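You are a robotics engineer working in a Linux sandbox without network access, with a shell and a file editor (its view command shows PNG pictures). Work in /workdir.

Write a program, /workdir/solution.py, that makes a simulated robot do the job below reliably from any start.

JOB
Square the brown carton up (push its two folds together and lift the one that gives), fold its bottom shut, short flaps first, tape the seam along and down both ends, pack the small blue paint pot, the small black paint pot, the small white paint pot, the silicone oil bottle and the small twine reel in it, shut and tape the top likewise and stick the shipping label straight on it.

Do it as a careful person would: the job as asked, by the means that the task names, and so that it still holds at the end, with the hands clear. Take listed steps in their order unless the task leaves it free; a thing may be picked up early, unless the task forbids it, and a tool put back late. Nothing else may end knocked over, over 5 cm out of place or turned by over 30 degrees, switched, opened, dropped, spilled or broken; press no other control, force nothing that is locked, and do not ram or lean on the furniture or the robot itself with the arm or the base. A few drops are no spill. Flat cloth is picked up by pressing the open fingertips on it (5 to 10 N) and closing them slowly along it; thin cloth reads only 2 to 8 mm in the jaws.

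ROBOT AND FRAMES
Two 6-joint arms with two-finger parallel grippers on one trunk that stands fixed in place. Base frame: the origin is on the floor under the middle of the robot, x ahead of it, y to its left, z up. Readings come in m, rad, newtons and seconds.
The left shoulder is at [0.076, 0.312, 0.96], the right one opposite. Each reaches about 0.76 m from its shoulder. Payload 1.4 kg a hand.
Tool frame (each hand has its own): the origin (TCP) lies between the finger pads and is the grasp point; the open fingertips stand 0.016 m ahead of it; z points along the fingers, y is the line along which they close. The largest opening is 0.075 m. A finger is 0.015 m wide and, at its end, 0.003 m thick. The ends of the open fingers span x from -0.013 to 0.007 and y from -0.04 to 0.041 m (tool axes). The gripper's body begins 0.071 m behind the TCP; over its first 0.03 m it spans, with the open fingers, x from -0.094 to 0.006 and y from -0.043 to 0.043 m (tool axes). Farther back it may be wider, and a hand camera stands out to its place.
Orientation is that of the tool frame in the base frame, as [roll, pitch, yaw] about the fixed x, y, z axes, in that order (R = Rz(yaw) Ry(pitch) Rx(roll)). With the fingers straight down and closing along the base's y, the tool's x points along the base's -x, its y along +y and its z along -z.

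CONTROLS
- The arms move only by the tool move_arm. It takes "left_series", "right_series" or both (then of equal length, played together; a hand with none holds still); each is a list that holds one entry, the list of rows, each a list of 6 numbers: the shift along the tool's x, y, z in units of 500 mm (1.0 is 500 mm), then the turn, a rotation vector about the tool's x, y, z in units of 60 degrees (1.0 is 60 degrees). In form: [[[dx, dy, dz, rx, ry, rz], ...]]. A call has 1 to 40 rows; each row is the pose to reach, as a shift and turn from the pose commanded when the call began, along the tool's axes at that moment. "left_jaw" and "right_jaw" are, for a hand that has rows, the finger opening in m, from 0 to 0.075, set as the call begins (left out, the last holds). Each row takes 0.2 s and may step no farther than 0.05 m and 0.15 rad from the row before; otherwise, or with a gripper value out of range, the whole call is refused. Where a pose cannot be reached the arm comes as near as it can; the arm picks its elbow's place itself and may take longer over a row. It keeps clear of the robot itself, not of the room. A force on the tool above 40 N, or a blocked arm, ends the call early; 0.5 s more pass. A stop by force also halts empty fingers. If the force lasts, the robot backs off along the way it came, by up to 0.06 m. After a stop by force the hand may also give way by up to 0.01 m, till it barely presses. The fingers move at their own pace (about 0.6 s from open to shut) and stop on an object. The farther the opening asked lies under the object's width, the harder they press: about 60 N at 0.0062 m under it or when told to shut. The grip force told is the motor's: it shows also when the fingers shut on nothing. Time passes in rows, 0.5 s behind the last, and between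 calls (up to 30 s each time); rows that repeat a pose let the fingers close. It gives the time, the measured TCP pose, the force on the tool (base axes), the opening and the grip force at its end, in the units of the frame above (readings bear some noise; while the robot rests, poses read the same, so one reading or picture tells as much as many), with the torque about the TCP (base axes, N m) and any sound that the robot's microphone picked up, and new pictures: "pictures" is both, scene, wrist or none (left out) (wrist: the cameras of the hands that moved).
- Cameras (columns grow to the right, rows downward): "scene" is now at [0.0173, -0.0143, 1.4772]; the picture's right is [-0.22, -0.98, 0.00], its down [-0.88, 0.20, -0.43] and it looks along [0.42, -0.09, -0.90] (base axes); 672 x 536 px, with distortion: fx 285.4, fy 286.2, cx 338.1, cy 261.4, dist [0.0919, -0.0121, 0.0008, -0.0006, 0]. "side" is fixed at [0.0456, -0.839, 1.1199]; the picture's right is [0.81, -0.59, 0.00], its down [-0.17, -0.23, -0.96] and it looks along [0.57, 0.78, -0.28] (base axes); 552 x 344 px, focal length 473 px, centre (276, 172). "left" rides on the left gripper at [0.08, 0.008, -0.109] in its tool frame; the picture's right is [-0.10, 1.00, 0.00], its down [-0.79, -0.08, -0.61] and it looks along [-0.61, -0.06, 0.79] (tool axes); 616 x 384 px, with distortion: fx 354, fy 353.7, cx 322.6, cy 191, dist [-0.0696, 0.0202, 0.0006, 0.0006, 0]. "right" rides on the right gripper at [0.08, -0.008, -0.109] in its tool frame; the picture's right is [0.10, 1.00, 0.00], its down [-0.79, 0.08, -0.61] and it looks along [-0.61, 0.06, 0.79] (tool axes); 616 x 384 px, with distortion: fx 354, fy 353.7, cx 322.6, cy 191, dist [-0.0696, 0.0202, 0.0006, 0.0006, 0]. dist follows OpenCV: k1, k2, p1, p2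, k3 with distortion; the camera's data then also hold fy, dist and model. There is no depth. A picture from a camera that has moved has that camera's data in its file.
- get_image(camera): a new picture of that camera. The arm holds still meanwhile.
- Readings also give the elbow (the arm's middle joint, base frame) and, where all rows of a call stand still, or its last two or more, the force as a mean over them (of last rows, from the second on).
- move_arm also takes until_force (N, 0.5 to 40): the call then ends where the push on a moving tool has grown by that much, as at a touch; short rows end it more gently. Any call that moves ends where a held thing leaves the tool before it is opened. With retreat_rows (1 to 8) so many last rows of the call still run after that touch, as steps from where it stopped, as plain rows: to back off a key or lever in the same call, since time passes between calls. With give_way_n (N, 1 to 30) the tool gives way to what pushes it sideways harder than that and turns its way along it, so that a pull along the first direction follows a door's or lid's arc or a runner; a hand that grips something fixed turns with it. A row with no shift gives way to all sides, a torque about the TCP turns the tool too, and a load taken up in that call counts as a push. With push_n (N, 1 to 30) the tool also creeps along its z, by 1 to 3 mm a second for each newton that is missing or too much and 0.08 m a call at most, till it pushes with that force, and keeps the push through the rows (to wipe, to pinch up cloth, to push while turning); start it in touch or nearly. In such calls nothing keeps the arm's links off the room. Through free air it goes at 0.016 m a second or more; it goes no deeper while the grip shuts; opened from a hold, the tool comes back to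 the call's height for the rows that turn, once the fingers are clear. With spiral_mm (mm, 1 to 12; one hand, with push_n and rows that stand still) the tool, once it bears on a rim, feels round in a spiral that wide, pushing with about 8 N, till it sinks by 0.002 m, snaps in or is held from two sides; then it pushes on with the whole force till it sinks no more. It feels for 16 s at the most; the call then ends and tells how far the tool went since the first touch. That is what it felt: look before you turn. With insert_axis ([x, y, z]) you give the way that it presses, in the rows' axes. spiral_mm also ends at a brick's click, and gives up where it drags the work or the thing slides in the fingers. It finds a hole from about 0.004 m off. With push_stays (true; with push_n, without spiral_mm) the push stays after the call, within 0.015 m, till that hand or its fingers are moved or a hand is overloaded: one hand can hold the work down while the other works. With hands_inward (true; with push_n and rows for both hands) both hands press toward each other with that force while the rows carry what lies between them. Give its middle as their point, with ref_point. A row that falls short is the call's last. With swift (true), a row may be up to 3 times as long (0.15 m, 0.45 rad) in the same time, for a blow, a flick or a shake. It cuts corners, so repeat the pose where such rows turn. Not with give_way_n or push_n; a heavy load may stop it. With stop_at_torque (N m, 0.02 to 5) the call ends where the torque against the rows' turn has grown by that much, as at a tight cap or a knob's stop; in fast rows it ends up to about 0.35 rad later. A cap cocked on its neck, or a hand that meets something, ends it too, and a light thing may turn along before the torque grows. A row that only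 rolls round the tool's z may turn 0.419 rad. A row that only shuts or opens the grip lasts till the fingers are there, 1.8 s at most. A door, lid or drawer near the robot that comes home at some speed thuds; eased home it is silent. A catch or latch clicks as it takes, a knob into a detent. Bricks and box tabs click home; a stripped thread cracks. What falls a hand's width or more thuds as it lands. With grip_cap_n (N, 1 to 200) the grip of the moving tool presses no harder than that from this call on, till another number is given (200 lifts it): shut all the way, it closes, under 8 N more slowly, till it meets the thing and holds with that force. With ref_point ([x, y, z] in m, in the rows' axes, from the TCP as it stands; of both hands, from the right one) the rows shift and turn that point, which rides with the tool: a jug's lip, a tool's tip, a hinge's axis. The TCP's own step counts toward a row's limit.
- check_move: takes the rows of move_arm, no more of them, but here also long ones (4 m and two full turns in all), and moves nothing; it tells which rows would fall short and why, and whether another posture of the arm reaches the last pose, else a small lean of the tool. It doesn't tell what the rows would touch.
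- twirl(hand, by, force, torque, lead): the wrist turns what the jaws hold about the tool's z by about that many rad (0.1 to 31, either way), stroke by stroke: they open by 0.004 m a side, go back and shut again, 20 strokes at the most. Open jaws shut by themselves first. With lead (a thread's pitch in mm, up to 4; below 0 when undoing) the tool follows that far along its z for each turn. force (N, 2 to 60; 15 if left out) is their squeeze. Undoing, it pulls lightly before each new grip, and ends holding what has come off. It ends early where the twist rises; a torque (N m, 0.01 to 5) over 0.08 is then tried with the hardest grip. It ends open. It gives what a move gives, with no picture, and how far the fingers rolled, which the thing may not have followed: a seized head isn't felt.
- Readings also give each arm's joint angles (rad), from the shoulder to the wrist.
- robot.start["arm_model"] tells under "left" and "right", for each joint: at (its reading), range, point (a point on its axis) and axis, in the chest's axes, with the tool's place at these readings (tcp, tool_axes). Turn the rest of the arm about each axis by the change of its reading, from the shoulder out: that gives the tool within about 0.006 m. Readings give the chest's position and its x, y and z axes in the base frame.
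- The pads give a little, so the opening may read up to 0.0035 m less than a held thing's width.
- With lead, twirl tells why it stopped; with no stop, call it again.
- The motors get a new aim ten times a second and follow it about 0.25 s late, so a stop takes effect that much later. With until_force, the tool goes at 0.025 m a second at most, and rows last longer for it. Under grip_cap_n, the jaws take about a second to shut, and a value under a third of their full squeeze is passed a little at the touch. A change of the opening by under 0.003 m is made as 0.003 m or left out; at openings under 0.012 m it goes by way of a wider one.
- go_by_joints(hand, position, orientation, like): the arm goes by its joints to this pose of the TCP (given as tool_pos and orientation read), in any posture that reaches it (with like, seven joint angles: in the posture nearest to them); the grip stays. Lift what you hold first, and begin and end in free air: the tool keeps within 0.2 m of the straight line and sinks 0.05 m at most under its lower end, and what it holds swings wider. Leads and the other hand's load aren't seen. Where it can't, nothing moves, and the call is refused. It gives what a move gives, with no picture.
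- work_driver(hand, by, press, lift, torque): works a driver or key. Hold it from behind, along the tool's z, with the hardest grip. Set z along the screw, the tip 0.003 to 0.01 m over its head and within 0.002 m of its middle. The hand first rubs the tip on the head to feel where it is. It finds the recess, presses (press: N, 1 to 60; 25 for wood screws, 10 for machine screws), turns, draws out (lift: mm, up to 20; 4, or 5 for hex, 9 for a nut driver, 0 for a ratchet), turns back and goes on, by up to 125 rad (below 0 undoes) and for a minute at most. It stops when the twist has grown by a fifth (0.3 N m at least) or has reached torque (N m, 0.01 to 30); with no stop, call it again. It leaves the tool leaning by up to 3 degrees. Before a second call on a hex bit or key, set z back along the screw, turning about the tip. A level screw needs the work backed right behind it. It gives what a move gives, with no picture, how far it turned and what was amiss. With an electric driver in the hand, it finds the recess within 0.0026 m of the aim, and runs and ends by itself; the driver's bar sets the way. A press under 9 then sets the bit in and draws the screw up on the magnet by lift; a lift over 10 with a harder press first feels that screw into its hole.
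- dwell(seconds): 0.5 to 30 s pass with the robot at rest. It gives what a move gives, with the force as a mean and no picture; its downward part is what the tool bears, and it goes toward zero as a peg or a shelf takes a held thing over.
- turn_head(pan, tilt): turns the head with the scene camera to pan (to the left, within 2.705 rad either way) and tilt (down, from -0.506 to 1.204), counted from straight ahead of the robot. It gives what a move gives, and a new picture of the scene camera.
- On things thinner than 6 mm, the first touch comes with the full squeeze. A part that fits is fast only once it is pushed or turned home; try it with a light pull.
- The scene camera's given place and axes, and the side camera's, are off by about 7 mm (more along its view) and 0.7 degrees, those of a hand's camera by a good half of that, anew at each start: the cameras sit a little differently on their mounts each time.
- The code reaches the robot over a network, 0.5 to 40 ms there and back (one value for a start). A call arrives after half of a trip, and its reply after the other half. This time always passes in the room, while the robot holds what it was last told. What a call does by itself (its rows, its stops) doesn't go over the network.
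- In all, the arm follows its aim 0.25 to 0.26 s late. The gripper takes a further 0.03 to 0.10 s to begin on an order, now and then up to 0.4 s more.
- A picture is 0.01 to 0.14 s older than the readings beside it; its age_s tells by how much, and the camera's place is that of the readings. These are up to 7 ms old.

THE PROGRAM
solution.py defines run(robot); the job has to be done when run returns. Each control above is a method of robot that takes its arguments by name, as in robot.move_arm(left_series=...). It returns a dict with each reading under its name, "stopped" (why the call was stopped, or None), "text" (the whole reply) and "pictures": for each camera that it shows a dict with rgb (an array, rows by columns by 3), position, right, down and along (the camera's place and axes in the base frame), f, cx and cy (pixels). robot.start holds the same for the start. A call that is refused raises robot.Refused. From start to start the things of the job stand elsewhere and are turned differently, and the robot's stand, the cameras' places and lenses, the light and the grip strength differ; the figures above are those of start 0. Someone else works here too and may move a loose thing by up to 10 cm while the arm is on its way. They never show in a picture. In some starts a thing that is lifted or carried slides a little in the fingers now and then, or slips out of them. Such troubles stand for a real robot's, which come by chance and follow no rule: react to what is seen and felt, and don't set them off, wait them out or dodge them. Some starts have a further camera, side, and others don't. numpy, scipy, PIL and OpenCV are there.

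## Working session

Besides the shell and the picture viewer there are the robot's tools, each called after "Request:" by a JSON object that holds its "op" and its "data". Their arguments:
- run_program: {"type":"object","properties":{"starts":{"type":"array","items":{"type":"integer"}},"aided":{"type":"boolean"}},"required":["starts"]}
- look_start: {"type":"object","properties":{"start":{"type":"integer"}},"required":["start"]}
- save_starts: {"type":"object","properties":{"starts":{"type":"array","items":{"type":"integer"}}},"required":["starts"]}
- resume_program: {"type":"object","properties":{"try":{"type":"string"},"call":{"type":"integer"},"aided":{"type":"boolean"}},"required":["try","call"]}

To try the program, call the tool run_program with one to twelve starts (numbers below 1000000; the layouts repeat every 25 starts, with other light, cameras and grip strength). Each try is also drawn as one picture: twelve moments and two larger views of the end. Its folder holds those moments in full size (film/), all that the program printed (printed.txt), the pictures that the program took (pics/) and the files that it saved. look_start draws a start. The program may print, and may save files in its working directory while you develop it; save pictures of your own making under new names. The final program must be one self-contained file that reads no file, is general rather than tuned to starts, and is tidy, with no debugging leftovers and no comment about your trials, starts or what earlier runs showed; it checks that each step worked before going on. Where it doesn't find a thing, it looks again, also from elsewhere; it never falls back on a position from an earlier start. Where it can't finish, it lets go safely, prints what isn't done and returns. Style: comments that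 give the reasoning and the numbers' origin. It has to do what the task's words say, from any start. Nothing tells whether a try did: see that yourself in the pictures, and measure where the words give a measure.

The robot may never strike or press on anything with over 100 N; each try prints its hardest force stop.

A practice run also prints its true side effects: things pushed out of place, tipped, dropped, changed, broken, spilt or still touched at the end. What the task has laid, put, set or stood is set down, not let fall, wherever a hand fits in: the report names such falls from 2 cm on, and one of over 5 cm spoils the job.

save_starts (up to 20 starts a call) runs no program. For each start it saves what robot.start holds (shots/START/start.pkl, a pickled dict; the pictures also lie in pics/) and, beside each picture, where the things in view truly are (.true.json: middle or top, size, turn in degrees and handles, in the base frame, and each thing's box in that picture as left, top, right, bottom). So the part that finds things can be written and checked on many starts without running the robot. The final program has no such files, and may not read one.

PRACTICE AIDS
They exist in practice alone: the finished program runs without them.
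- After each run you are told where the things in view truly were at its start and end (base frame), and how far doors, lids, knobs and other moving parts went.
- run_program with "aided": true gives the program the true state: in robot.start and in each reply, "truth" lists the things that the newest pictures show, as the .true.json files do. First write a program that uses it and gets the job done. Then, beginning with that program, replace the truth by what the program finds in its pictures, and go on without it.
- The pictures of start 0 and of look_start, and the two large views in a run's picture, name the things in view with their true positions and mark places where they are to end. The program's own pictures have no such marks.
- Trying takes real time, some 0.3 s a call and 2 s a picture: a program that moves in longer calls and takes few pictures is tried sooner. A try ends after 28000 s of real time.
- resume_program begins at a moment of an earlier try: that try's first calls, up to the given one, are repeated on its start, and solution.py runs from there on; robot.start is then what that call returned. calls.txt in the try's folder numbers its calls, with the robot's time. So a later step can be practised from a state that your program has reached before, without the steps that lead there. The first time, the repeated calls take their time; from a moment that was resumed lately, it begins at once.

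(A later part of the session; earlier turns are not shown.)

```bash
cd /workdir && sed -n 1,430p src/p5_job.py
```

```text
from p4_bench import *  #dev

# ---------------------------------------------------------------------------------------------
# The job's steps
# ---------------------------------------------------------------------------------------------

TRIES = 4
FLAT_FOLDS = HALF_LENGTH, -HALF_LENGTH - 2 * HALF_WIDTH  # y of the flat carton's two folds

ITEM_JAW, ITEM_GRIP = 0.07, 20  # that force carries the items and dents none
# The right hand packs with its camera to the right and raised. In the carton's right half that
# stays above the right flap. For each item: x, y in the carton and the hand's lean from the wall.
PACKING_AIM = aim(0, 9, 180)
SLOTS = (0.044, -0.076, 14), (-0.044, -0.076, -14), (0.044, -0.01, 14), (-0.01, -0.041, 0), (-0.045, -0.006, -14)
LABEL_ASIDE = -0.022  # on the near half of the top, as the card on the bench shows it


class Roller:
    """Guides the gun's roller in the plane of the seam: y along it, z up from the upper creases.

    Tape sticks only under 3 N or more, and at 8 N the held carton slides. The force readings are too
    rough for that, so the joints' springs are set for the force, with their friction allowed for.
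    """
    TOP = CARD + ROLLER_RADIUS

    def __init__(self, arm, carton, grip):
        self.arm, self.carton, self.grip, self.part = arm, carton, grip, app(inv(grip), ROLLER)
        self.last, self.friction, self.steering = arm.angles, np.zeros(6), np.zeros(3)

    @staticmethod
    def pose(carton, y, z, lean=0.0):
        """The gun nose down with its roller at y, z."""
        return touching(carton.point(0, y, z), carton.pose[:3, :3] @ Rx(-lean) @ axes([-1, 0, 0], -UP), ROLLER)

    @property
    def place(self):
        return app(inv(self.carton.pose), app(self.arm.pose, self.part)) - UP * self.carton.rim

    def move(self, y, z, push=ZERO):
        """One step toward y, z: with this push along it, and steered by the last miss across it."""
        arm, normal = self.arm, push / max(np.linalg.norm(push), 1e-9)
        # The gun leans more as it goes, as the wrist needs.
        pose = self.pose(self.carton, y, z, np.interp(y, [-0.11, -0.05, 0.04], [0, 2, 15])) @ self.grip
        angles = arm.solve(pose)[0]
        self.friction += (abs(angles - self.last) / 0.008).clip(0, 1) * (np.sign(angles - self.last) * FRICTION
                                                                         - self.friction)
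        self.last = angles
        self.steering -= 0.4 * normal * (normal @ self.steering)
        force = self.carton.pose[:3, :3] @ (push + self.steering)
        before = arm.rig.heard.count('rip')  #dev
        arm.rig.play({arm: [arm.target(pose, force, self.part, self.friction / SERVO)]}, 0.008)
        miss = self.place - [0, y, z]
        print(f'({normal[1] + normal[2]:.0f}', *(self.place * 1000).round().astype(int), end='r' * (arm.rig.heard.count('rip') - before) + ') ') if VERBOSE else 0  #dev
        if np.abs(miss).max() > 0.045:
            raise Trouble('the roller has lost the carton')
        self.steering = (self.steering - 80 * (miss - normal * (normal @ miss))).clip(-3, 3)

    def climb(self, z):
        """Set the tape on the right wall at z and roll up it on to the top. Returns y at the wall."""
        push = np.array([0, 6.0, 0])
        for share in (0.5, 1, 1):
            self.move(self.place[1], z, share * push)
            trace('push', self.carton.pose) if VERBOSE > 1 else 0  #dev
        wall = self.place[1]
        if abs(wall + HALF_LENGTH + ROLLER_RADIUS) > 0.025:
            raise Trouble('the roller does not meet the wall')
        while self.place[2] < -0.012 and z < 0.01:
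            z += 0.01 if z < -0.025 else 0.005
            self.move(wall, z, push)
            wall += (self.place[1] - wall).clip(-0.004, 0.004) / 2
        # Pushed over the edge it would spring ahead by 10 mm for each newton, so it is lifted round.
        for ahead, z in ((0, z), (0, 0.012), (0.004, self.TOP + 0.01), (0.023, self.TOP + 0.012)):
            self.move(wall + ahead, z)
        for _ in range(4):
            # It bears safely once its axle is 10 mm in from the edge.
            if self.place[1] < wall + ROLLER_RADIUS + 0.01:
                self.move(wall + 0.028, self.TOP + 0.012)
        for push in (3, 6):
            self.move(max(self.place[1], wall + 0.026), self.TOP, -push * UP)
        return wall

    def run(self, end):
        start = self.place[1]
        for y in np.linspace(start, end, 2 + int(abs(end - start) / 0.014))[1:]:
            if self.place[2] < 0:
                raise Trouble('the roller has run off the top')
            self.move(y, self.place[2], -6 * UP)


class Job(Workplace):
    def __init__(self, robot):
        super().__init__(robot)
        self.flat_goal = self.home = self.in_hand = self.taken_at = None
        self.turning = False  # while the carton is being turned over

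    # ----- Squaring up -----

    def lean_at_fold(self, arm, flat):
        """How a hand best leans (heading, tilt, roll) with its fingertips at its fold, and the merit.

        The hands lean outward by about 45 degrees, so that the walls can rise between them, and
        they should face the folds as squarely as their reach allows.
        """
        if arm is self.left:
            y, best = FLAT_FOLDS[0] + 0.011, (-75, 42)
            leans = itertools.product((-90, -75, -60, -45), (30, 36, 42, 48, 54), (-90, 90))
        else:
            y, best = FLAT_FOLDS[1] - 0.017, (62, 45)
            leans = itertools.product((35, 44, 53, 62, 75), (38, 45), (90, -90))
        return arm.choose(leans, lambda lean: [touching(app(flat, [0, y, z]), flat[:3, :3] @ aim(*lean))
                                               for z in (0, 0.04)], self.clutter('carton'),
                          cost=lambda lean: abs(lean[0] - best[0]) / 600 + abs(lean[1] - best[1]) / 300)

    def make_room(self):
        """Lay the gun out of the way, and choose where the carton is squared and where it stands."""
        self.park()
        self.gun_rest = self.rest_for_gun()
        self.move_gun(self.gun_rest)

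        def merit(flat):
            # Standing the carton up is easiest from x = 0.49, y = -0.18.
            return (sum(self.lean_at_fold(arm, flat)[1] for arm in self.rig.arms)
                    - 0.2 * abs(flat[1, 3] + 0.18) - 0.8 * abs(flat[0, 3] - 0.49) - abs(yaw_of(flat)) / 600)

        places = [on_table(x, y, yaw) for x in (0.43, 0.46, 0.49) if x > self.edge + 0.08
                  for y in np.arange(-0.36, -0.17, 0.015) for yaw in (-20, -10, 0, 10)]
        # The fingertips need the bench under them at both folds.
        self.flat_goal = max(places, key=lambda flat: merit(flat) + 20 * min(
            0, *(app(flat, [0, y, 0])[0] - self.edge - 0.04 for y in FLAT_FOLDS)))
        # Both hands reach all of the carton at y = -0.225. To turn it needs a circle of 0.132 m,
        # and the items' mat goes up to 0.055 m beyond them.
        y = min(-0.225, *(pose[1, 3] - 0.19 for pose in self.items.values()))
        # Farther to the right it has to stand nearer, for the left hand's reach.
        self.home = on_table(max(np.interp(y, [-0.29, -0.225], [0.41, 0.455]), self.edge + 0.092), y, 4)
        while self.feeder_box().distance(self.home[:3, 3] + [0.02, 0, 0.03]) < 0.15:
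            self.home[1, 3] -= 0.005
        if VERBOSE: print('  rest', self.gun_rest[:2, 3].round(2), round(yaw_of(self.gun_rest)), 'flat', self.flat_goal[:2, 3], round(yaw_of(self.flat_goal)), *[(self.lean_at_fold(a, self.flat_goal)[0], np.round(a.chosen, 3)) for a in self.rig.arms], 'home', self.home[:2, 3].round(3))  #dev

    def move_gun(self, place):
        self.take_gun(self.plain_grip(self.gun, place))
        self.put_gun(place)
        self.park(self.right)
        self.gun = self.track('tape gun', gun, self.gun, range(-30, 31, 10)).pose
        if apart(self.gun, place) > 0.025 or abs(wrapped(yaw_of(self.gun) - yaw_of(place))) > 8:
            raise Trouble('the gun does not lie where it was put')

    def put_gun_back(self):
        self.move_gun(self.gun_home)

    def slide_flat(self):
        """Slide the flat carton to its place under the open fingertips, which hold better than the bench."""
        arm, goal = self.right, self.flat_goal

        def fingers(flat, z):
            return touching(app(flat, [0, -0.08, z]), flat[:3, :3] @ aim(0, 15))

        for _ in range(4):
            self.locate_lying()
            if apart(self.lying, goal) < 0.015 and abs(yaw_of(inv(goal) @ self.lying)) < 7:
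                return
            self.approach(self.locate_lying,
                          lambda: arm.travel(fingers(self.lying, 0.05), self.clutter(), jaw=0.075))
            start = self.lying
            arm.lead([fingers(start, 0.025)])
            arm.go(fingers(start, 0.007), push=-8 * UP, step=0.01)
            # The bench's friction takes about half of the push, and the carton turns less than the hand.
            push = 4 * unit(goal[:3, 3] - start[:3, 3]) - 8 * UP
            end = fingers(goal, 0.007) @ frame(R=Rz(np.clip(yaw_of(inv(goal) @ start), -10, 10)))
            arm.go(blend(fingers(start, 0.007), end, 0.5), end, push=push, step=0.012)
            arm.lead([end], 4, push, step=0.012)
            arm.go(moved(arm.pose, UP * 0.06), step=0.015)
            self.lying = goal
            self.park(arm)
        if apart(self.locate_lying(), goal) > 0.03 or abs(yaw_of(inv(goal) @ self.lying)) > 15:
            raise Trouble('the flat carton does not slide to its place')

    def push_folds(self):
        """Press the two folds together and lift the right one, which gives."""
        left, right = self.rig.arms
        (stop, merit), ((heading, tilt, roll), _) = (self.lean_at_fold(arm, self.lying) for arm in self.rig.arms)
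        if VERBOSE: print('   leans', stop, round(merit, 2), np.round(left.chosen, 3), heading, tilt, roll, np.round(right.chosen, 3))  #dev
        if merit < -0.45:
            raise Trouble('the left hand has no room at its fold')

        def at_left(out, z):
            return touching(app(self.lying, [0, FLAT_FOLDS[0] + out, z]), self.lying[:3, :3] @ aim(*stop))

        def at_wall(angle, along, z=0.004):
            """The right fingertips that far along the right wall when it has risen by angle."""
            place = Rx(-angle) @ [0, -along, 0] + [0, -HALF_LENGTH, z]
            R = aim(heading, np.interp(angle, [40, 85, 135], [tilt, 35, 18]), roll)
            return touching(app(self.lying, place), self.lying[:3, :3] @ R)

        def hover():
            left.travel(at_left(0.011, 0.045), self.clutter(), 0, 0.015)
            # The gap between the right fingertips takes the fold's edge.
            right.travel(at_wall(0, 0.172, 0.045), self.clutter(), 0.008, 0.015)

        self.approach(self.locate_lying, hover)
        self.rig.lead([(at_left(0.011, z), at_wall(0, 0.172, z)) for z in (0.025, 0.008, -0.002)])
        inward = self.lying[:3, 1]
        # The squeeze gives the friction that lifts the fold; as the wall rises it is eased off.
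        for squeeze, angle in ((4, 0), (12, 0), (12, 12), (6, 20), (2, 40))[0 if self.square < 18 else 3:]:
            lift = inward * squeeze + UP * (1 if angle else -2)
            self.rig.play({left: [left.target(at_left(-0.001, 0.004), -inward * squeeze - 3 * UP)],
                           right: [right.target(at_wall(angle, 0.15 - angle / 13000), lift)]}, 0.012)
            trace(f'F{squeeze} a{angle}', self.lying)  #dev
        right.lead([at_wall(angle, 0.15) for angle in (55, 70, 85)], 5, step=0.012)
        trace('85', self.lying)  #dev
        # If it has only tilted up, the folds are still 0.365 m apart instead of 0.27 m.
        if np.linalg.norm(app(left.pose, TIP) - app(right.pose, TIP)) > 0.305:
            right.go(*[at_wall(angle, 0.16) for angle in (55, 30, 5)], step=0.015)
            raise Trouble('the carton has tilted instead of opening')
        # The creases spring back by 45 degrees, so they are opened that much too far. There the
        # left hand is in the way; a press on the fold keeps the carton from sliding without it.
        right.go(at_wall(90, 0.157), push=2 * inward - 9 * UP, step=0.012)
        trace('top', self.lying)  #dev
        left.go(at_left(0.02, 0.05), at_left(0.06, 0.17), step=0.02)
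        self.park(left)
        trace('free', self.lying)  #dev
        right.go(*[at_wall(angle, 0.157) for angle in (105, 120, 135)], push=-9 * UP, step=0.012)
        trace('over', self.lying)  #dev
        # On the way back 4 N balance the creases' spring, which would else shoot the carton aside.
        right.go(*[at_wall(angle, 0.157) for angle in (125, 110, 98)], push=-4 * UP, step=0.015)
        trace('back', self.lying)  #dev
        right.go(at_wall(90, 0.175), at_wall(88, 0.23), step=0.012)
        trace('off', self.lying)  #dev

    def square_up(self):
        if self.carton is not None or self.square > 68:
            return
        if self.square < 10:
            self.slide_flat()
        self.push_folds()
        self.square = 80.0
        self.park()
        self.locate_lying()
        if self.square < 68:
            raise Trouble('the carton is not square')

    def set_up(self):
        self.square_up()
        if self.carton is None:
            self.stand_up()

    def stand_up(self):
        """Pinch the upper one of the near flaps and tip the lying carton over its far edge."""
        arm, hold = self.right, FLAP - 0.022  # from the flap's crease to the pinch
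        taped = self.far_flaps.any()
        beyond = CARD if taped else FLAP

        def pinch(edge, angle, tilt, raised=0.0):
            """For the carton tipped by angle, with the flap raised about its crease."""
            crease = edge @ frame(R=Ry(angle)) @ frame([-WALL - beyond, 0, 2 * HALF_WIDTH + 0.002], Ry(raised))
            return frame(app(crease, [-hold, 0, 0]), edge[:3, :3] @ aim(0, tilt, 90))

        def far_edge():
            return self.lying @ frame([WALL / 2 + beyond, -2 * HALF_WIDTH * np.cos(np.radians(self.square)), 0])

        def way_in(tilt):
            # The lower finger comes down behind the flap's edge and then slips under it.
            pose, back = pinch(far_edge(), 0, tilt), self.lying[:3, :3] @ [-0.04, 0, 0]
            return [moved(pose, back + UP * 0.05), moved(pose, back), pose]

        tilt = arm.choose((70, 62, 54, 46), way_in, opening=0.06, cost=lambda tilt: -tilt / 400)[0]
        if VERBOSE: print('   tilt', tilt, np.round(arm.chosen, 3))  #dev
        self.approach(self.locate_lying, lambda: arm.travel(way_in(tilt)[0], self.clutter(), 0.06, 0.015))
        start, goal = far_edge(), self.home @ frame([-HALF_WIDTH, 0, 0])
        goal[0, 3] = max(goal[0, 3], self.edge + 0.07)
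        arm.lead(way_in(tilt), 4)
        # The flap has to line up with the fingers as they shut, or they press the carton flat.
        arm.go(pinch(start, 0, tilt, 78 - tilt), jaw=0.02, step=0.01)
        if not 0.001 < arm.grip(0, FULL_GRIP) < 0.006:
            raise Trouble('the fingers missed the flap')
        # The far edge trails behind up to the angle at which the carton balances on it: 59 degrees,
        # or 38 with that end shut. Listed are the share of the pull, that angle and the hand's tilt.
        for pulled, angle, tilt in ((0.05, 18, min(tilt + 4, 68)),
                                    *(((1, 24, 54), (1, 36, 44)) if taped else ((0.6, 36, 42), (1, 45, 24)))):
            arm.go(pinch(blend(start, goal, pulled), angle, tilt, 12 if taped else 15))
            trace(f'tip {angle}', goal)  #dev
        # Between loose fingers the edge bears on the bench again, and they steer the carton over it.
        arm.grip(0.02)
        arm.go(*[pinch(goal, angle, min(tilt, max(84 - angle, 24))) for angle in (48, 60, 75, 92)], step=0.02)
        trace('up', goal)  #dev
        arm.grip(0.06)
        arm.go(moved(arm.pose, UP * 0.06), step=0.02)
        trace('out', goal)  #dev
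        self.carton = Standing(goal @ frame([HALF_WIDTH, 0, 0]), UPRIGHT if taped else BOTTOM_UP, self.square)
        self.park()
        self.locate_carton()

    # ----- The flaps -----

    def hover_over(self, arm, pose_of, jaw=0.0):
        """Bring a hand over a pose on the carton."""
        self.approach(self.locate_carton, lambda: arm.travel(moved(pose_of(), UP * 0.035), self.clutter(), jaw, 0.015))

    def pinch_flap(self, side):
        """Pinch an upright flap with slanting fingers, which bends it in by 45 degrees.

        A mere push would slide the carton. Returns the hand's pose for any angle of the flap.
        """
        arm, carton = self.right, self.carton

        def pinching(way, angle, hand=None):
            slant, roll, place = way
            return frame(app(carton.flap(side, angle), [0, place, FLAP - 0.015]),
                         carton.flap(side, hand or angle)[:3, :3] @ Rx(slant) @ aim(0, 0, roll))

        def poses(way):
            astride = pinching(way, carton.flaps[side] + 14, 45)
            return [moved(astride, UP * 0.07), astride, pinching(way, 45), pinching(way, 75 if side == FAR else 45)]

        # The far flap is taken from the right, clear of the near flap and of the left hand.
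        ways = (itertools.product((35, 40, 45, 50), [90], [-0.08]) if side == FAR else
                itertools.product(range(-40, 41, 10), (-90, 90), np.arange(-3, 4) * 0.01))
        plates = carton.plates(carton.pose, carton.square, *carton.flaps)
        way = arm.choose(ways, poses, [] if side == FAR else plates[:3 * side + 1] + plates[3 * side + 2:], 0.06,
                         cost=lambda way: -way[0] / 1000 if side == FAR else abs(way[0]) / 1000 + abs(way[2]) / 2)[0]
        if VERBOSE: print('   way', side, way, np.round(arm.chosen, 3))  #dev
        self.approach(self.locate_carton, lambda: arm.travel(poses(way)[0], self.clutter(), 0.07, 0.015))
        over, astride, bent, _ = poses(way)
        arm.lead([blend(over, astride, 0.6), astride], 4)
        for share, jaw in ((0.4, 0.04), (0.8, 0.02), (1, 0.004)):
            arm.lead([blend(astride, bent, share)], 4, jaw=jaw)
        trace(f'bent {arm.squeeze}', carton.pose)  #dev
        carton.flaps[side] = 45
        return lambda angle, hand=None: pinching(way, angle, hand)

    def release_flap(self, side, pinching, rest):
        """Let a pinched flap spring back to its rest, and draw the fingers off it without a touch."""
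        arm, loose = self.right, pinching(rest, 45)
        arm.go(pinching(45), step=0.012)
        arm.grip(0.03)
        arm.go(loose, jaw=0.03 + (45 - min(rest, 45)) * 0.0017, step=0.01)
        out = moved(loose, 0.05 * self.carton.flap(side, 40)[:3, 2])
        arm.go(out, moved(out, UP * 0.05), step=0.02)
        trace('left', self.carton.pose)  #dev
        self.carton.flaps[side] = rest

    def start_flap(self, side):
        """Bend a short flap in so far that it can be pressed down from above."""
        if self.carton.flaps[side] < 12:
            self.release_flap(side, self.pinch_flap(side), STARTED)
            # On its way in between the long flaps it has pulled the carton halfway square.
            self.carton.square = (self.carton.square + 90) / 2

    def crease_flap(self, side):
        """Fold a short flap on down into the carton, so far that it springs back only to shut."""
        arm, carton, k = self.right, self.carton, 1 if side == LEFT else -1

        def shape(angle):
            # On its way down between the long walls the flap pulls the carton square.
            return Standing(carton.pose, carton.rim, np.interp(angle, [10, 110], [carton.square, 88]))

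        def pressing(angle):
            lean = np.interp(angle, [56, 110], [35, 0])
            R = shape(angle).flap(side)[:3, :3] @ Rz(-90 * k) @ Rx(lean * k) @ aim(0, 10)
            return shape(angle).folding(side, angle, R, 0.033 * k, edges=OPEN_EDGE * [1, k, 1])

        self.start_flap(side)
        angles = carton.way_down(side, 56)
        self.hover_over(arm, lambda: pressing(angles[0]), 0.075)
        arm.lead([moved(pressing(angles[0]), UP * 0.012), *map(pressing, angles)], 9)
        trace('56', carton.pose)  #dev
        arm.lead([pressing(angle) for angle in range(64, 129, 8)], 12)
        trace('128', carton.pose)  #dev
        # The other finger comes down outside the wall. 11 mm between them make 170 degrees.
        astride = touching(app(shape(128).flap(side), [-0.008, 0.033 * k, -0.036]), pressing(128)[:3, :3])
        for share in (0.25, 0.5, 0.75, 1):
            arm.lead([blend(pressing(128), astride, share)], 12, jaw=0.075 - 0.05 * share)
        arm.grip(0.011)
        caught = arm.squeeze > 0.7  # the crease pushes back with 2 N
        trace(f'pinched {arm.squeeze}', carton.pose)  #dev
        arm.grip(0.04)
        arm.go(moved(arm.pose, UP * 0.02), jaw=0.06, step=0.01)
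        arm.go(moved(arm.pose, UP * 0.12), step=0.02)
        trace('out', carton.pose)  #dev
        if not caught:
            raise Trouble('the flap has slipped past the fingers')
        carton.flaps[side], carton.square = 95, 88

    def fold(self, arm, side, poses_of):
        """Push a flap down through poses that lie 8 degrees apart, and hold it there."""
        carton, poses = self.carton, poses_of()
        arm.lead([moved(poses[0], UP * 0.012), *poses[:-7]], 10)
        trace('half', carton.pose)  #dev
        # Up to here the push is mostly sideways, and the carton may have slid by 15 mm.
        carton.flaps[side] = max(carton.flaps[side], 30)
        self.locate_carton(True, free=[])
        arm.lead(poses_of()[-7:], 12)
        trace('down', carton.pose)  #dev
        if app(arm.pose, TIP)[2] > carton.point(0, 0, 0.024)[2]:
            raise Trouble('a flap does not go down')
        carton.flaps[side] = 90

    def hold_right_flap(self):
        """Over the packed things the right flap cannot be creased, so the right hand holds it shut."""
        carton = self.carton

        def poses():
            # At the end the hand swings round to the right, out of the near flap's way.
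            first, last = frame(R=carton.aim(-40, 17, -120)), frame(R=carton.aim(35, 18, -55))
            return ([carton.folding(RIGHT, angle, first[:3, :3], 0.035) for angle in carton.way_down(RIGHT, 88)]
                    + [touching(app(carton.flap(RIGHT, angle), [0, 0.035, 0.056]), blend(first, last, share)[:3, :3])
                       for angle, share in ((92, 0.5), (96, 1))])

        self.start_flap(RIGHT)
        self.hover_over(self.right, lambda: poses()[0])
        self.fold(self.right, RIGHT, poses)

    def fold_near_flap(self):
        """The left hand folds it, while the right one holds the right flap shut or the far one still."""
        left, right, carton = self.left, self.right, self.carton

        def poses():
            return [carton.folding(NEAR, angle, carton.aim(-80, 52, -90), -0.045)
                    for angle in (*carton.way_down(NEAR, 88), 92, 92)]

        holding, pinching = carton.rim == UPRIGHT and carton.flaps[NEAR] < 25, None
        if holding:
            carton.flaps[RIGHT] = min(carton.flaps[RIGHT], SPRUNG)
            self.hold_right_flap()
        elif carton.flaps[FAR] < FOLDED:
            pinching = self.pinch_flap(FAR)
        self.locate_carton(True, free=[left])
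        way = poses()
        left.travel(moved(way[0], UP * 0.035), self.clutter(), 0, 0.015)
        self.fold(left, NEAR, poses)
        left.go(way[-6], moved(way[-9], UP * 0.06), step=0.02)
```

```bash
cd /workdir && sed -n 430,720p src/p5_job.py
```

```text
        left.go(way[-6], moved(way[-9], UP * 0.06), step=0.02)
        carton.flaps[NEAR] = SPRUNG
        self.park(left)
        if pinching:
            self.locate_carton(True, free=[left])
            self.fold_far_flap(pinching)
        elif holding:
            right.go(moved(right.pose, [0, -0.02, 0.12]))

    def fold_far_flap(self, pinching=None):
        pinching = pinching or self.pinch_flap(FAR)
        # At 80 degrees the lower finger meets the short flap.
        self.right.lead([pinching(angle) for angle in (56, 68, 80, 80)], 6, step=0.012)
        trace('far', self.carton.pose)  #dev
        self.right.go(pinching(62), step=0.012)
        self.release_flap(FAR, pinching, SPRUNG - 6)

    def fold_flaps(self):
        """Fold those flaps that stand open, the short ones first."""
        carton = self.carton
        steps = [(LEFT, lambda: self.crease_flap(LEFT)), (RIGHT, lambda: self.crease_flap(RIGHT)),
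                 (NEAR, self.fold_near_flap), (FAR, self.fold_far_flap)]
        for side, step in steps:
            # Over the packed things the right flap is folded together with the near one.
            if (side in carton.in_view() and carton.flaps[side] < (70 if side % 2 else FOLDED)
                    and (side != RIGHT or carton.rim == BOTTOM_UP)):
                # Till a short flap braces it, the carton shears when it is squeezed.
                self.place_carton(self.home, 0.035 if carton.rim == UPRIGHT or side != LEFT else 0.08)
                step()
                self.park()
                self.locate_carton()
                if carton.flaps[side] < 30:
                    raise Trouble('a flap still stands open')

    def hold_far_flap(self):
        """The right fingertips take it down near the right end, clear of the near flap's way."""
        arm, carton = self.right, self.carton

        def poses(lean):
            return [touching(app(carton.flap(FAR, angle), [0, -0.06, 0.048]), carton.aim(*lean))
                    for angle in (*carton.way_down(FAR, 88), 92, 92)]

        lean = arm.choose(itertools.product((50, 60, 70, 80), (25, 30, 35), (-90, -60, -30, 0)),
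                          lambda lean: [moved(poses(lean)[0], UP * 0.035), poses(lean)[-1]],
                          [carton.plates(carton.pose, 90, 70, 90, 90, 90)[1]], cost=lambda lean: lean[1] / 1000)[0]
        if VERBOSE: print('   far lean', lean, np.round(arm.chosen, 3))  #dev
        self.hover_over(arm, lambda: poses(lean)[0])
        self.fold(arm, FAR, lambda: poses(lean))

    def hold_flaps(self):
        """Each left fingertip keeps one long flap down near the left end, with 10 N between them.

        Sprung flaps lie too far apart to be caught at once, so the right hand holds the far one first.
        """
        arm, carton, opening = self.left, self.carton, 0.044

        def poses():
            # Leaning less, the hand would not reach; from 50 degrees on the fingertips lose their hold.
            return [touching(app(carton.flap(NEAR, angle), [0, -0.072, 0.055]), carton.aim(-68, 37),
                             HEEL - [0, opening / 2, 0]) for angle in (*carton.way_down(NEAR, 88), 92, 92)]

        if carton.flaps[FAR] < 70:
            self.hold_far_flap()
        self.approach(lambda near: self.locate_carton(near, [arm]) if near else carton.pose,
                      lambda: arm.travel(moved(poses()[0], UP * 0.035), self.clutter(), opening, 0.015))
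        arm.lead([moved(poses()[0], UP * 0.012), *poses()], 12, part=HEEL)
        # The push to the right stands against the roller's.
        arm.go(arm.pose, push=carton.pose[:3, :3] @ [0, -2.5, -10], part=HEEL, step=0.01)
        trace(f'held {np.degrees(np.arccos(-arm.pose[2, 2])):.0f}', carton.pose)  #dev
        # The short flaps under them may keep them 10 degrees up, till the roller comes.
        if app(arm.pose, HEEL)[2] > carton.point(0, 0, 0.027)[2]:
            raise Trouble('the long flaps do not go down')
        carton.flaps = SHUT.copy()
        self.park(self.right)
        self.locate_carton(True, free=[self.right])
        if carton.flaps.min() < 70:
            raise Trouble('a flap still stands open')

    # ----- Taping -----

    def tape_half(self):
        """Lay a strip from halfway down the right wall, over the edge, to 40 mm past the middle.

        The gun cannot be brought down the left wall, so the carton is turned round for the other half.
        """
        left, right, carton = self.left, self.right, self.carton
        self.fold_flaps()
        self.place_carton(self.home, 0.025)
        self.hold_flaps()
        self.take_gun(WORKING_GRIP, free=[right])
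        right.travel(Roller.pose(carton, -0.16, 0.01) @ self.grip, self.clutter())
        trace_gun('there')  #dev
        right.lead([Roller.pose(carton, -0.16, 0.01) @ self.grip] * 2, 12)
        self.see_gun_in_hand()
        # The wall is 101 mm high, and the top's strip has to begin on bare card, above the bottom's.
        start = -0.05 if carton.rim == BOTTOM_UP else -0.045
        right.lead([Roller.pose(carton, -0.135, z) @ self.grip for z in (-0.025, start, start)], 12)
        self.rig.heard, roller = '', Roller(right, carton, self.grip)
        wall = roller.climb(start)
        trace('corner', carton.pose)  #dev
        roller.run(wall + 0.06)
        # By now the tape holds the flaps, and the gun needs the left hand's place.
        left.go(left.pose, moved(left.pose, carton.pose[:3, :3] @ [0, 0.07, 0.02]), step=0.02)
        self.park(left)
        roller.run(0.04)
        trace('laid', carton.pose)  #dev
        # Lifting the gun draws the tape across the blade.
        right.go(*[Roller.pose(carton, 0.04, z, 15) @ self.grip for z in (0.045, 0.14)], step=0.015)
        if VERBOSE: print('   heard', self.rig.heard.count('rip'), self.rig.heard.count('snap'))  #dev
        trace_gun('cut')  #dev
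        self.put_gun(self.gun_rest)
        self.park()
        self.locate_carton()
        self.check_tape()

    def check_tape(self):
        carton, picture = self.carton, self.look_at_end()
        taped = self.tape_on_end(picture)
        # The strip is 48 mm wide: 12 grid places, so 72 of them are 24 mm of its length.
        if (taped[:, 1] > carton.rim - 0.04).sum() < 72:
            raise Trouble('the tape does not run down the end')
        seam = app(carton.pose, cuboid((-0.006, 0.006), np.arange(-0.095, 0.01, 0.005), [carton.rim + CARD]))
        for each in (picture, self.eye.scene()):
            # Where the tape mirrors a lamp it shows neither its own colour nor the card's.
            covered = each.at(np.maximum(each.layer('tape'), 1 - each.layer('card')), each.project(seam)).mean()
            print('   covered', round(covered, 2))  #dev
            if covered > 0.75:
                return
        raise Trouble('the tape does not cover the seam')

    # ----- Packing -----

    def grasp(self, arm, item, foot, tilts=None):
        """The best tool pose on the top of an item that stands at foot, and its merit."""
        top = foot[:3, 3] + UP * item.grip
        if arm is self.right:
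            # A lean across the fingers gains reach; as they shut, the item rocks into line with them.
            options = [(Rz(heading) @ Rx(lean) @ PACKING_AIM, lean / 150)
                       for heading in range(-120, -14, 15) for lean in (0, 5, 10, 15)]
        else:
            options = [(aim(arm.heading(top) + aside, tilt), abs(aside) / 1000 + tilt / 1000)
                       for aside in range(-45, 46, 15) for tilt in tilts or (15, 25, 35)]
        (R, _), merit = arm.choose(options, lambda option: [frame(top + UP * z, option[0]) for z in (0, 0.05)],
                                   self.clutter(item), ITEM_JAW, cost=lambda option: option[1])
        return frame(top, R), merit

    def take_item(self, arm, item, tilts=None):
        def pose():
            return self.grasp(arm, item, self.items[item], tilts)[0]

        def hover():
            # 20 mm toward the camera's side, so that it sees the whole item.
            arm.travel(moved(pose() @ frame([0.02, 0, 0]), UP * 0.05), self.clutter(), ITEM_JAW, 0.015)

        self.approach(lambda near: self.locate_item(item, near and arm), hover)
        grasp = pose()
        if VERBOSE: print('   grasp', arm.name, np.round(arm.chosen, 3))  #dev
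        arm.lead([moved(grasp, UP * z) for z in (0.04, 0.025, 0.01, 0, 0)], 6)
        if arm.grip(0, ITEM_GRIP) > item.held + 0.004:
            # Too deep: the fingertips are on its shoulder.
            arm.grip(0.06)
            arm.lead([moved(grasp, UP * 0.006)] * 2, 6)
            arm.grip(0)
        if abs(arm.opening - item.held) > 0.005:
            raise Trouble(f'the fingers missed the {item.name}')
        trace('grip', self.items[item])  #dev
        # One ball holds all of it that hangs below the fingers; each weighs under 1 N.
        arm.load = Load([*grasp[2, :3] * (0.02 - item.grip), 0.032], 0.6)
        self.in_hand, self.taken_at = item, grasp
        arm.go(moved(grasp, UP * 0.05), step=0.015)
        self.feel_item(arm)

    def feel_item(self, arm):
        if arm.opening < self.in_hand.held / 2:
            raise Trouble(f'the {self.in_hand.name} has slipped out of the fingers')

    def let_go_item(self, arm, jaw):
        self.feel_item(arm)
        self.in_hand, arm.load = None, Load()
        arm.grip(jaw)

    def set_down(self, arm, pose):
        """Stand the held item on the bench, with the tool at this pose."""
        arm.travel(moved(pose, UP * 0.04), self.clutter(self.in_hand), margin=0.012)
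        arm.lead([moved(pose, UP * z) for z in (0.02, 0.006, -0.002)], 5, step=0.012)
        self.let_go_item(arm, ITEM_JAW)
        arm.go(moved(pose, UP * 0.06), step=0.02)

    def relay(self, item):
        """The left hand brings an item to the free place at which the right one takes it best."""
        arm, picture, start = self.left, self.eye.scene(), self.items[item]
        places = [ground(picture, x, y) for x in np.arange(self.edge + 0.04, 0.55, 0.015)
                  for y in np.arange(-0.15, 0.2, 0.015) if np.hypot(x - SHOULDER[0], y + SHOULDER[1]) < 0.56]
        places = [foot for foot, even in places if even > 0.8]
        if not places:
            raise Trouble('there is no free place between the hands')
        goal = max(places, key=lambda foot: sum(self.grasp(hand, item, foot)[1] for hand in self.rig.arms)
                   - 0.2 * apart(foot, start))
        tilts = max(([15], [25], [35]), key=lambda tilts: sum(self.grasp(arm, item, foot, tilts)[1]
                                                              for foot in (start, goal)))
        if VERBOSE: print('   relay', goal[:3, 3], len(places), tilts, [round(self.grasp(hand, item, goal)[1], 2) for hand in self.rig.arms])  #dev
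        self.take_item(arm, item, tilts)
        self.set_down(arm, self.grasp(arm, item, goal, tilts)[0])
        self.items[item] = goal
        self.park(arm)

    def pack(self, item):
        arm, carton = self.right, self.carton
        if item not in self.items:
            return
        self.place_carton(self.home, 0.035)
        picture = self.eye.scene()
        for each in self.items:
            self.locate_item(each, picture=picture)
        if self.grasp(arm, item, self.items[item])[1] < -0.2:
            self.relay(item)
        self.take_item(arm, item)
        x, y, lean = SLOTS[ITEMS.index(item)]

        def holding(share, z, pitch=0.0):
            """The tool pose with the item's lowest edge z above the floor, that far toward its place."""
            foot = [share * x, np.interp(share, [0, 0.7], [-0.045, y]),
                    2 * CARD + z + item.width / 2 * abs(np.sin(np.radians(share * lean)))]
            return carton.pose @ frame(foot, Rx(pitch) @ Ry(-share * lean) @ Rz(-90)) @ frame(UP * item.grip, PACKING_AIM)

        def way_in():
            # In between the flaps, then aside while still above what is packed. There the hand
            # stands upright for a while, so that the fingers' backs pass the left flap's edge.
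            return [holding(0, 0.195), holding(0, 0.14), holding(0.4, 0.1, 9), holding(0.7, 0.075, 9),
                    holding(0.9, 0.04), holding(1, 0.008), holding(1, -0.001)]

        self.approach(lambda near: self.locate_carton(near, [self.left]) if near else carton.pose,
                      lambda: arm.travel(way_in()[0], self.clutter(item), margin=0.015))
        self.feel_item(arm)
        arm.lead(way_in(), 5)
        trace('in', carton.pose)  #dev
        self.feel_item(arm)
        if arm.pose[2, 3] > way_in()[-1][2, 3] + 0.018:
            raise Trouble(f"the {item.name} does not come down on the carton's floor")
        self.let_go_item(arm, item.held + 0.014)
        del self.items[item]
        arm.go(*way_in()[-3::-1], step=0.02)
        self.park()

    # ----- The label -----

    def take_label(self):
        """Pinch the end that stands out from the feeder, and peel the label off upward."""
        arm = self.left

        def locate(near):
            self.feeder = self.track('label', feeder, self.feeder, range(-30, 31, 15)).pose
            return self.feeder

        def pinch(x, z=0.0):
            # The free end curls up by about 15 mm.
            return self.feeder @ frame([x, 0, 0.015 + z], aim(0, 78, 90))

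        self.approach(locate, lambda: arm.travel(pinch(-0.12, 0.01), self.clutter(), 0.03, 0.015))
        arm.lead([pinch(x) for x in (-0.1, -0.1, -0.075, -0.065, -0.065)])
        trace('at', self.feeder)  #dev
        arm.grip(0, FULL_GRIP)
        arm.go(pinch(-0.07, 0.015), pinch(-0.09, 0.04), pinch(-0.15, 0.08), step=0.01)
        trace('peeled', self.feeder)  #dev
        picture = self.eye.scene()
        far_end = app(self.feeder, cuboid(np.arange(0.03, 0.055, 0.005), np.arange(-0.03, 0.031, 0.005), [0]))
        print('   on feeder', picture.at(picture.layer('white'), picture.project(far_end)).mean().round(2))  #dev
        if picture.at(picture.layer('white'), picture.project(far_end)).mean() > 0.4:
            raise Trouble('the label is still on its feeder')
        arm.load = Load([0, 0, 0.07, 0.05], 0.01)

    def stick_label(self):
        """The left hand lays it along the seam; the right fingertips hold it, then dab it down."""
        left, right, carton = self.left, self.right, self.carton

        def laying(y, z):
            return touching(carton.point(LABEL_ASIDE, y, CARD + z), carton.aim(-90, 70, 90))

        def dabbing(y, z):
            return touching(carton.point(LABEL_ASIDE, y, CARD + z), carton.aim(90, 15))

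        def dab(y):
            right.lead([dabbing(y, 0.018)])
            right.go(dabbing(y, 0), push=-7 * UP, step=0.01)

        if not left.load.weight:
            self.place_carton(self.home)
            self.take_label()
        self.approach(lambda near: self.locate_carton(near, [right]),
                      lambda: left.travel(laying(0.04, 0.11), self.clutter()))
        # Its free end hangs down, touches first and sticks; the hand gives way as the rest comes down.
```

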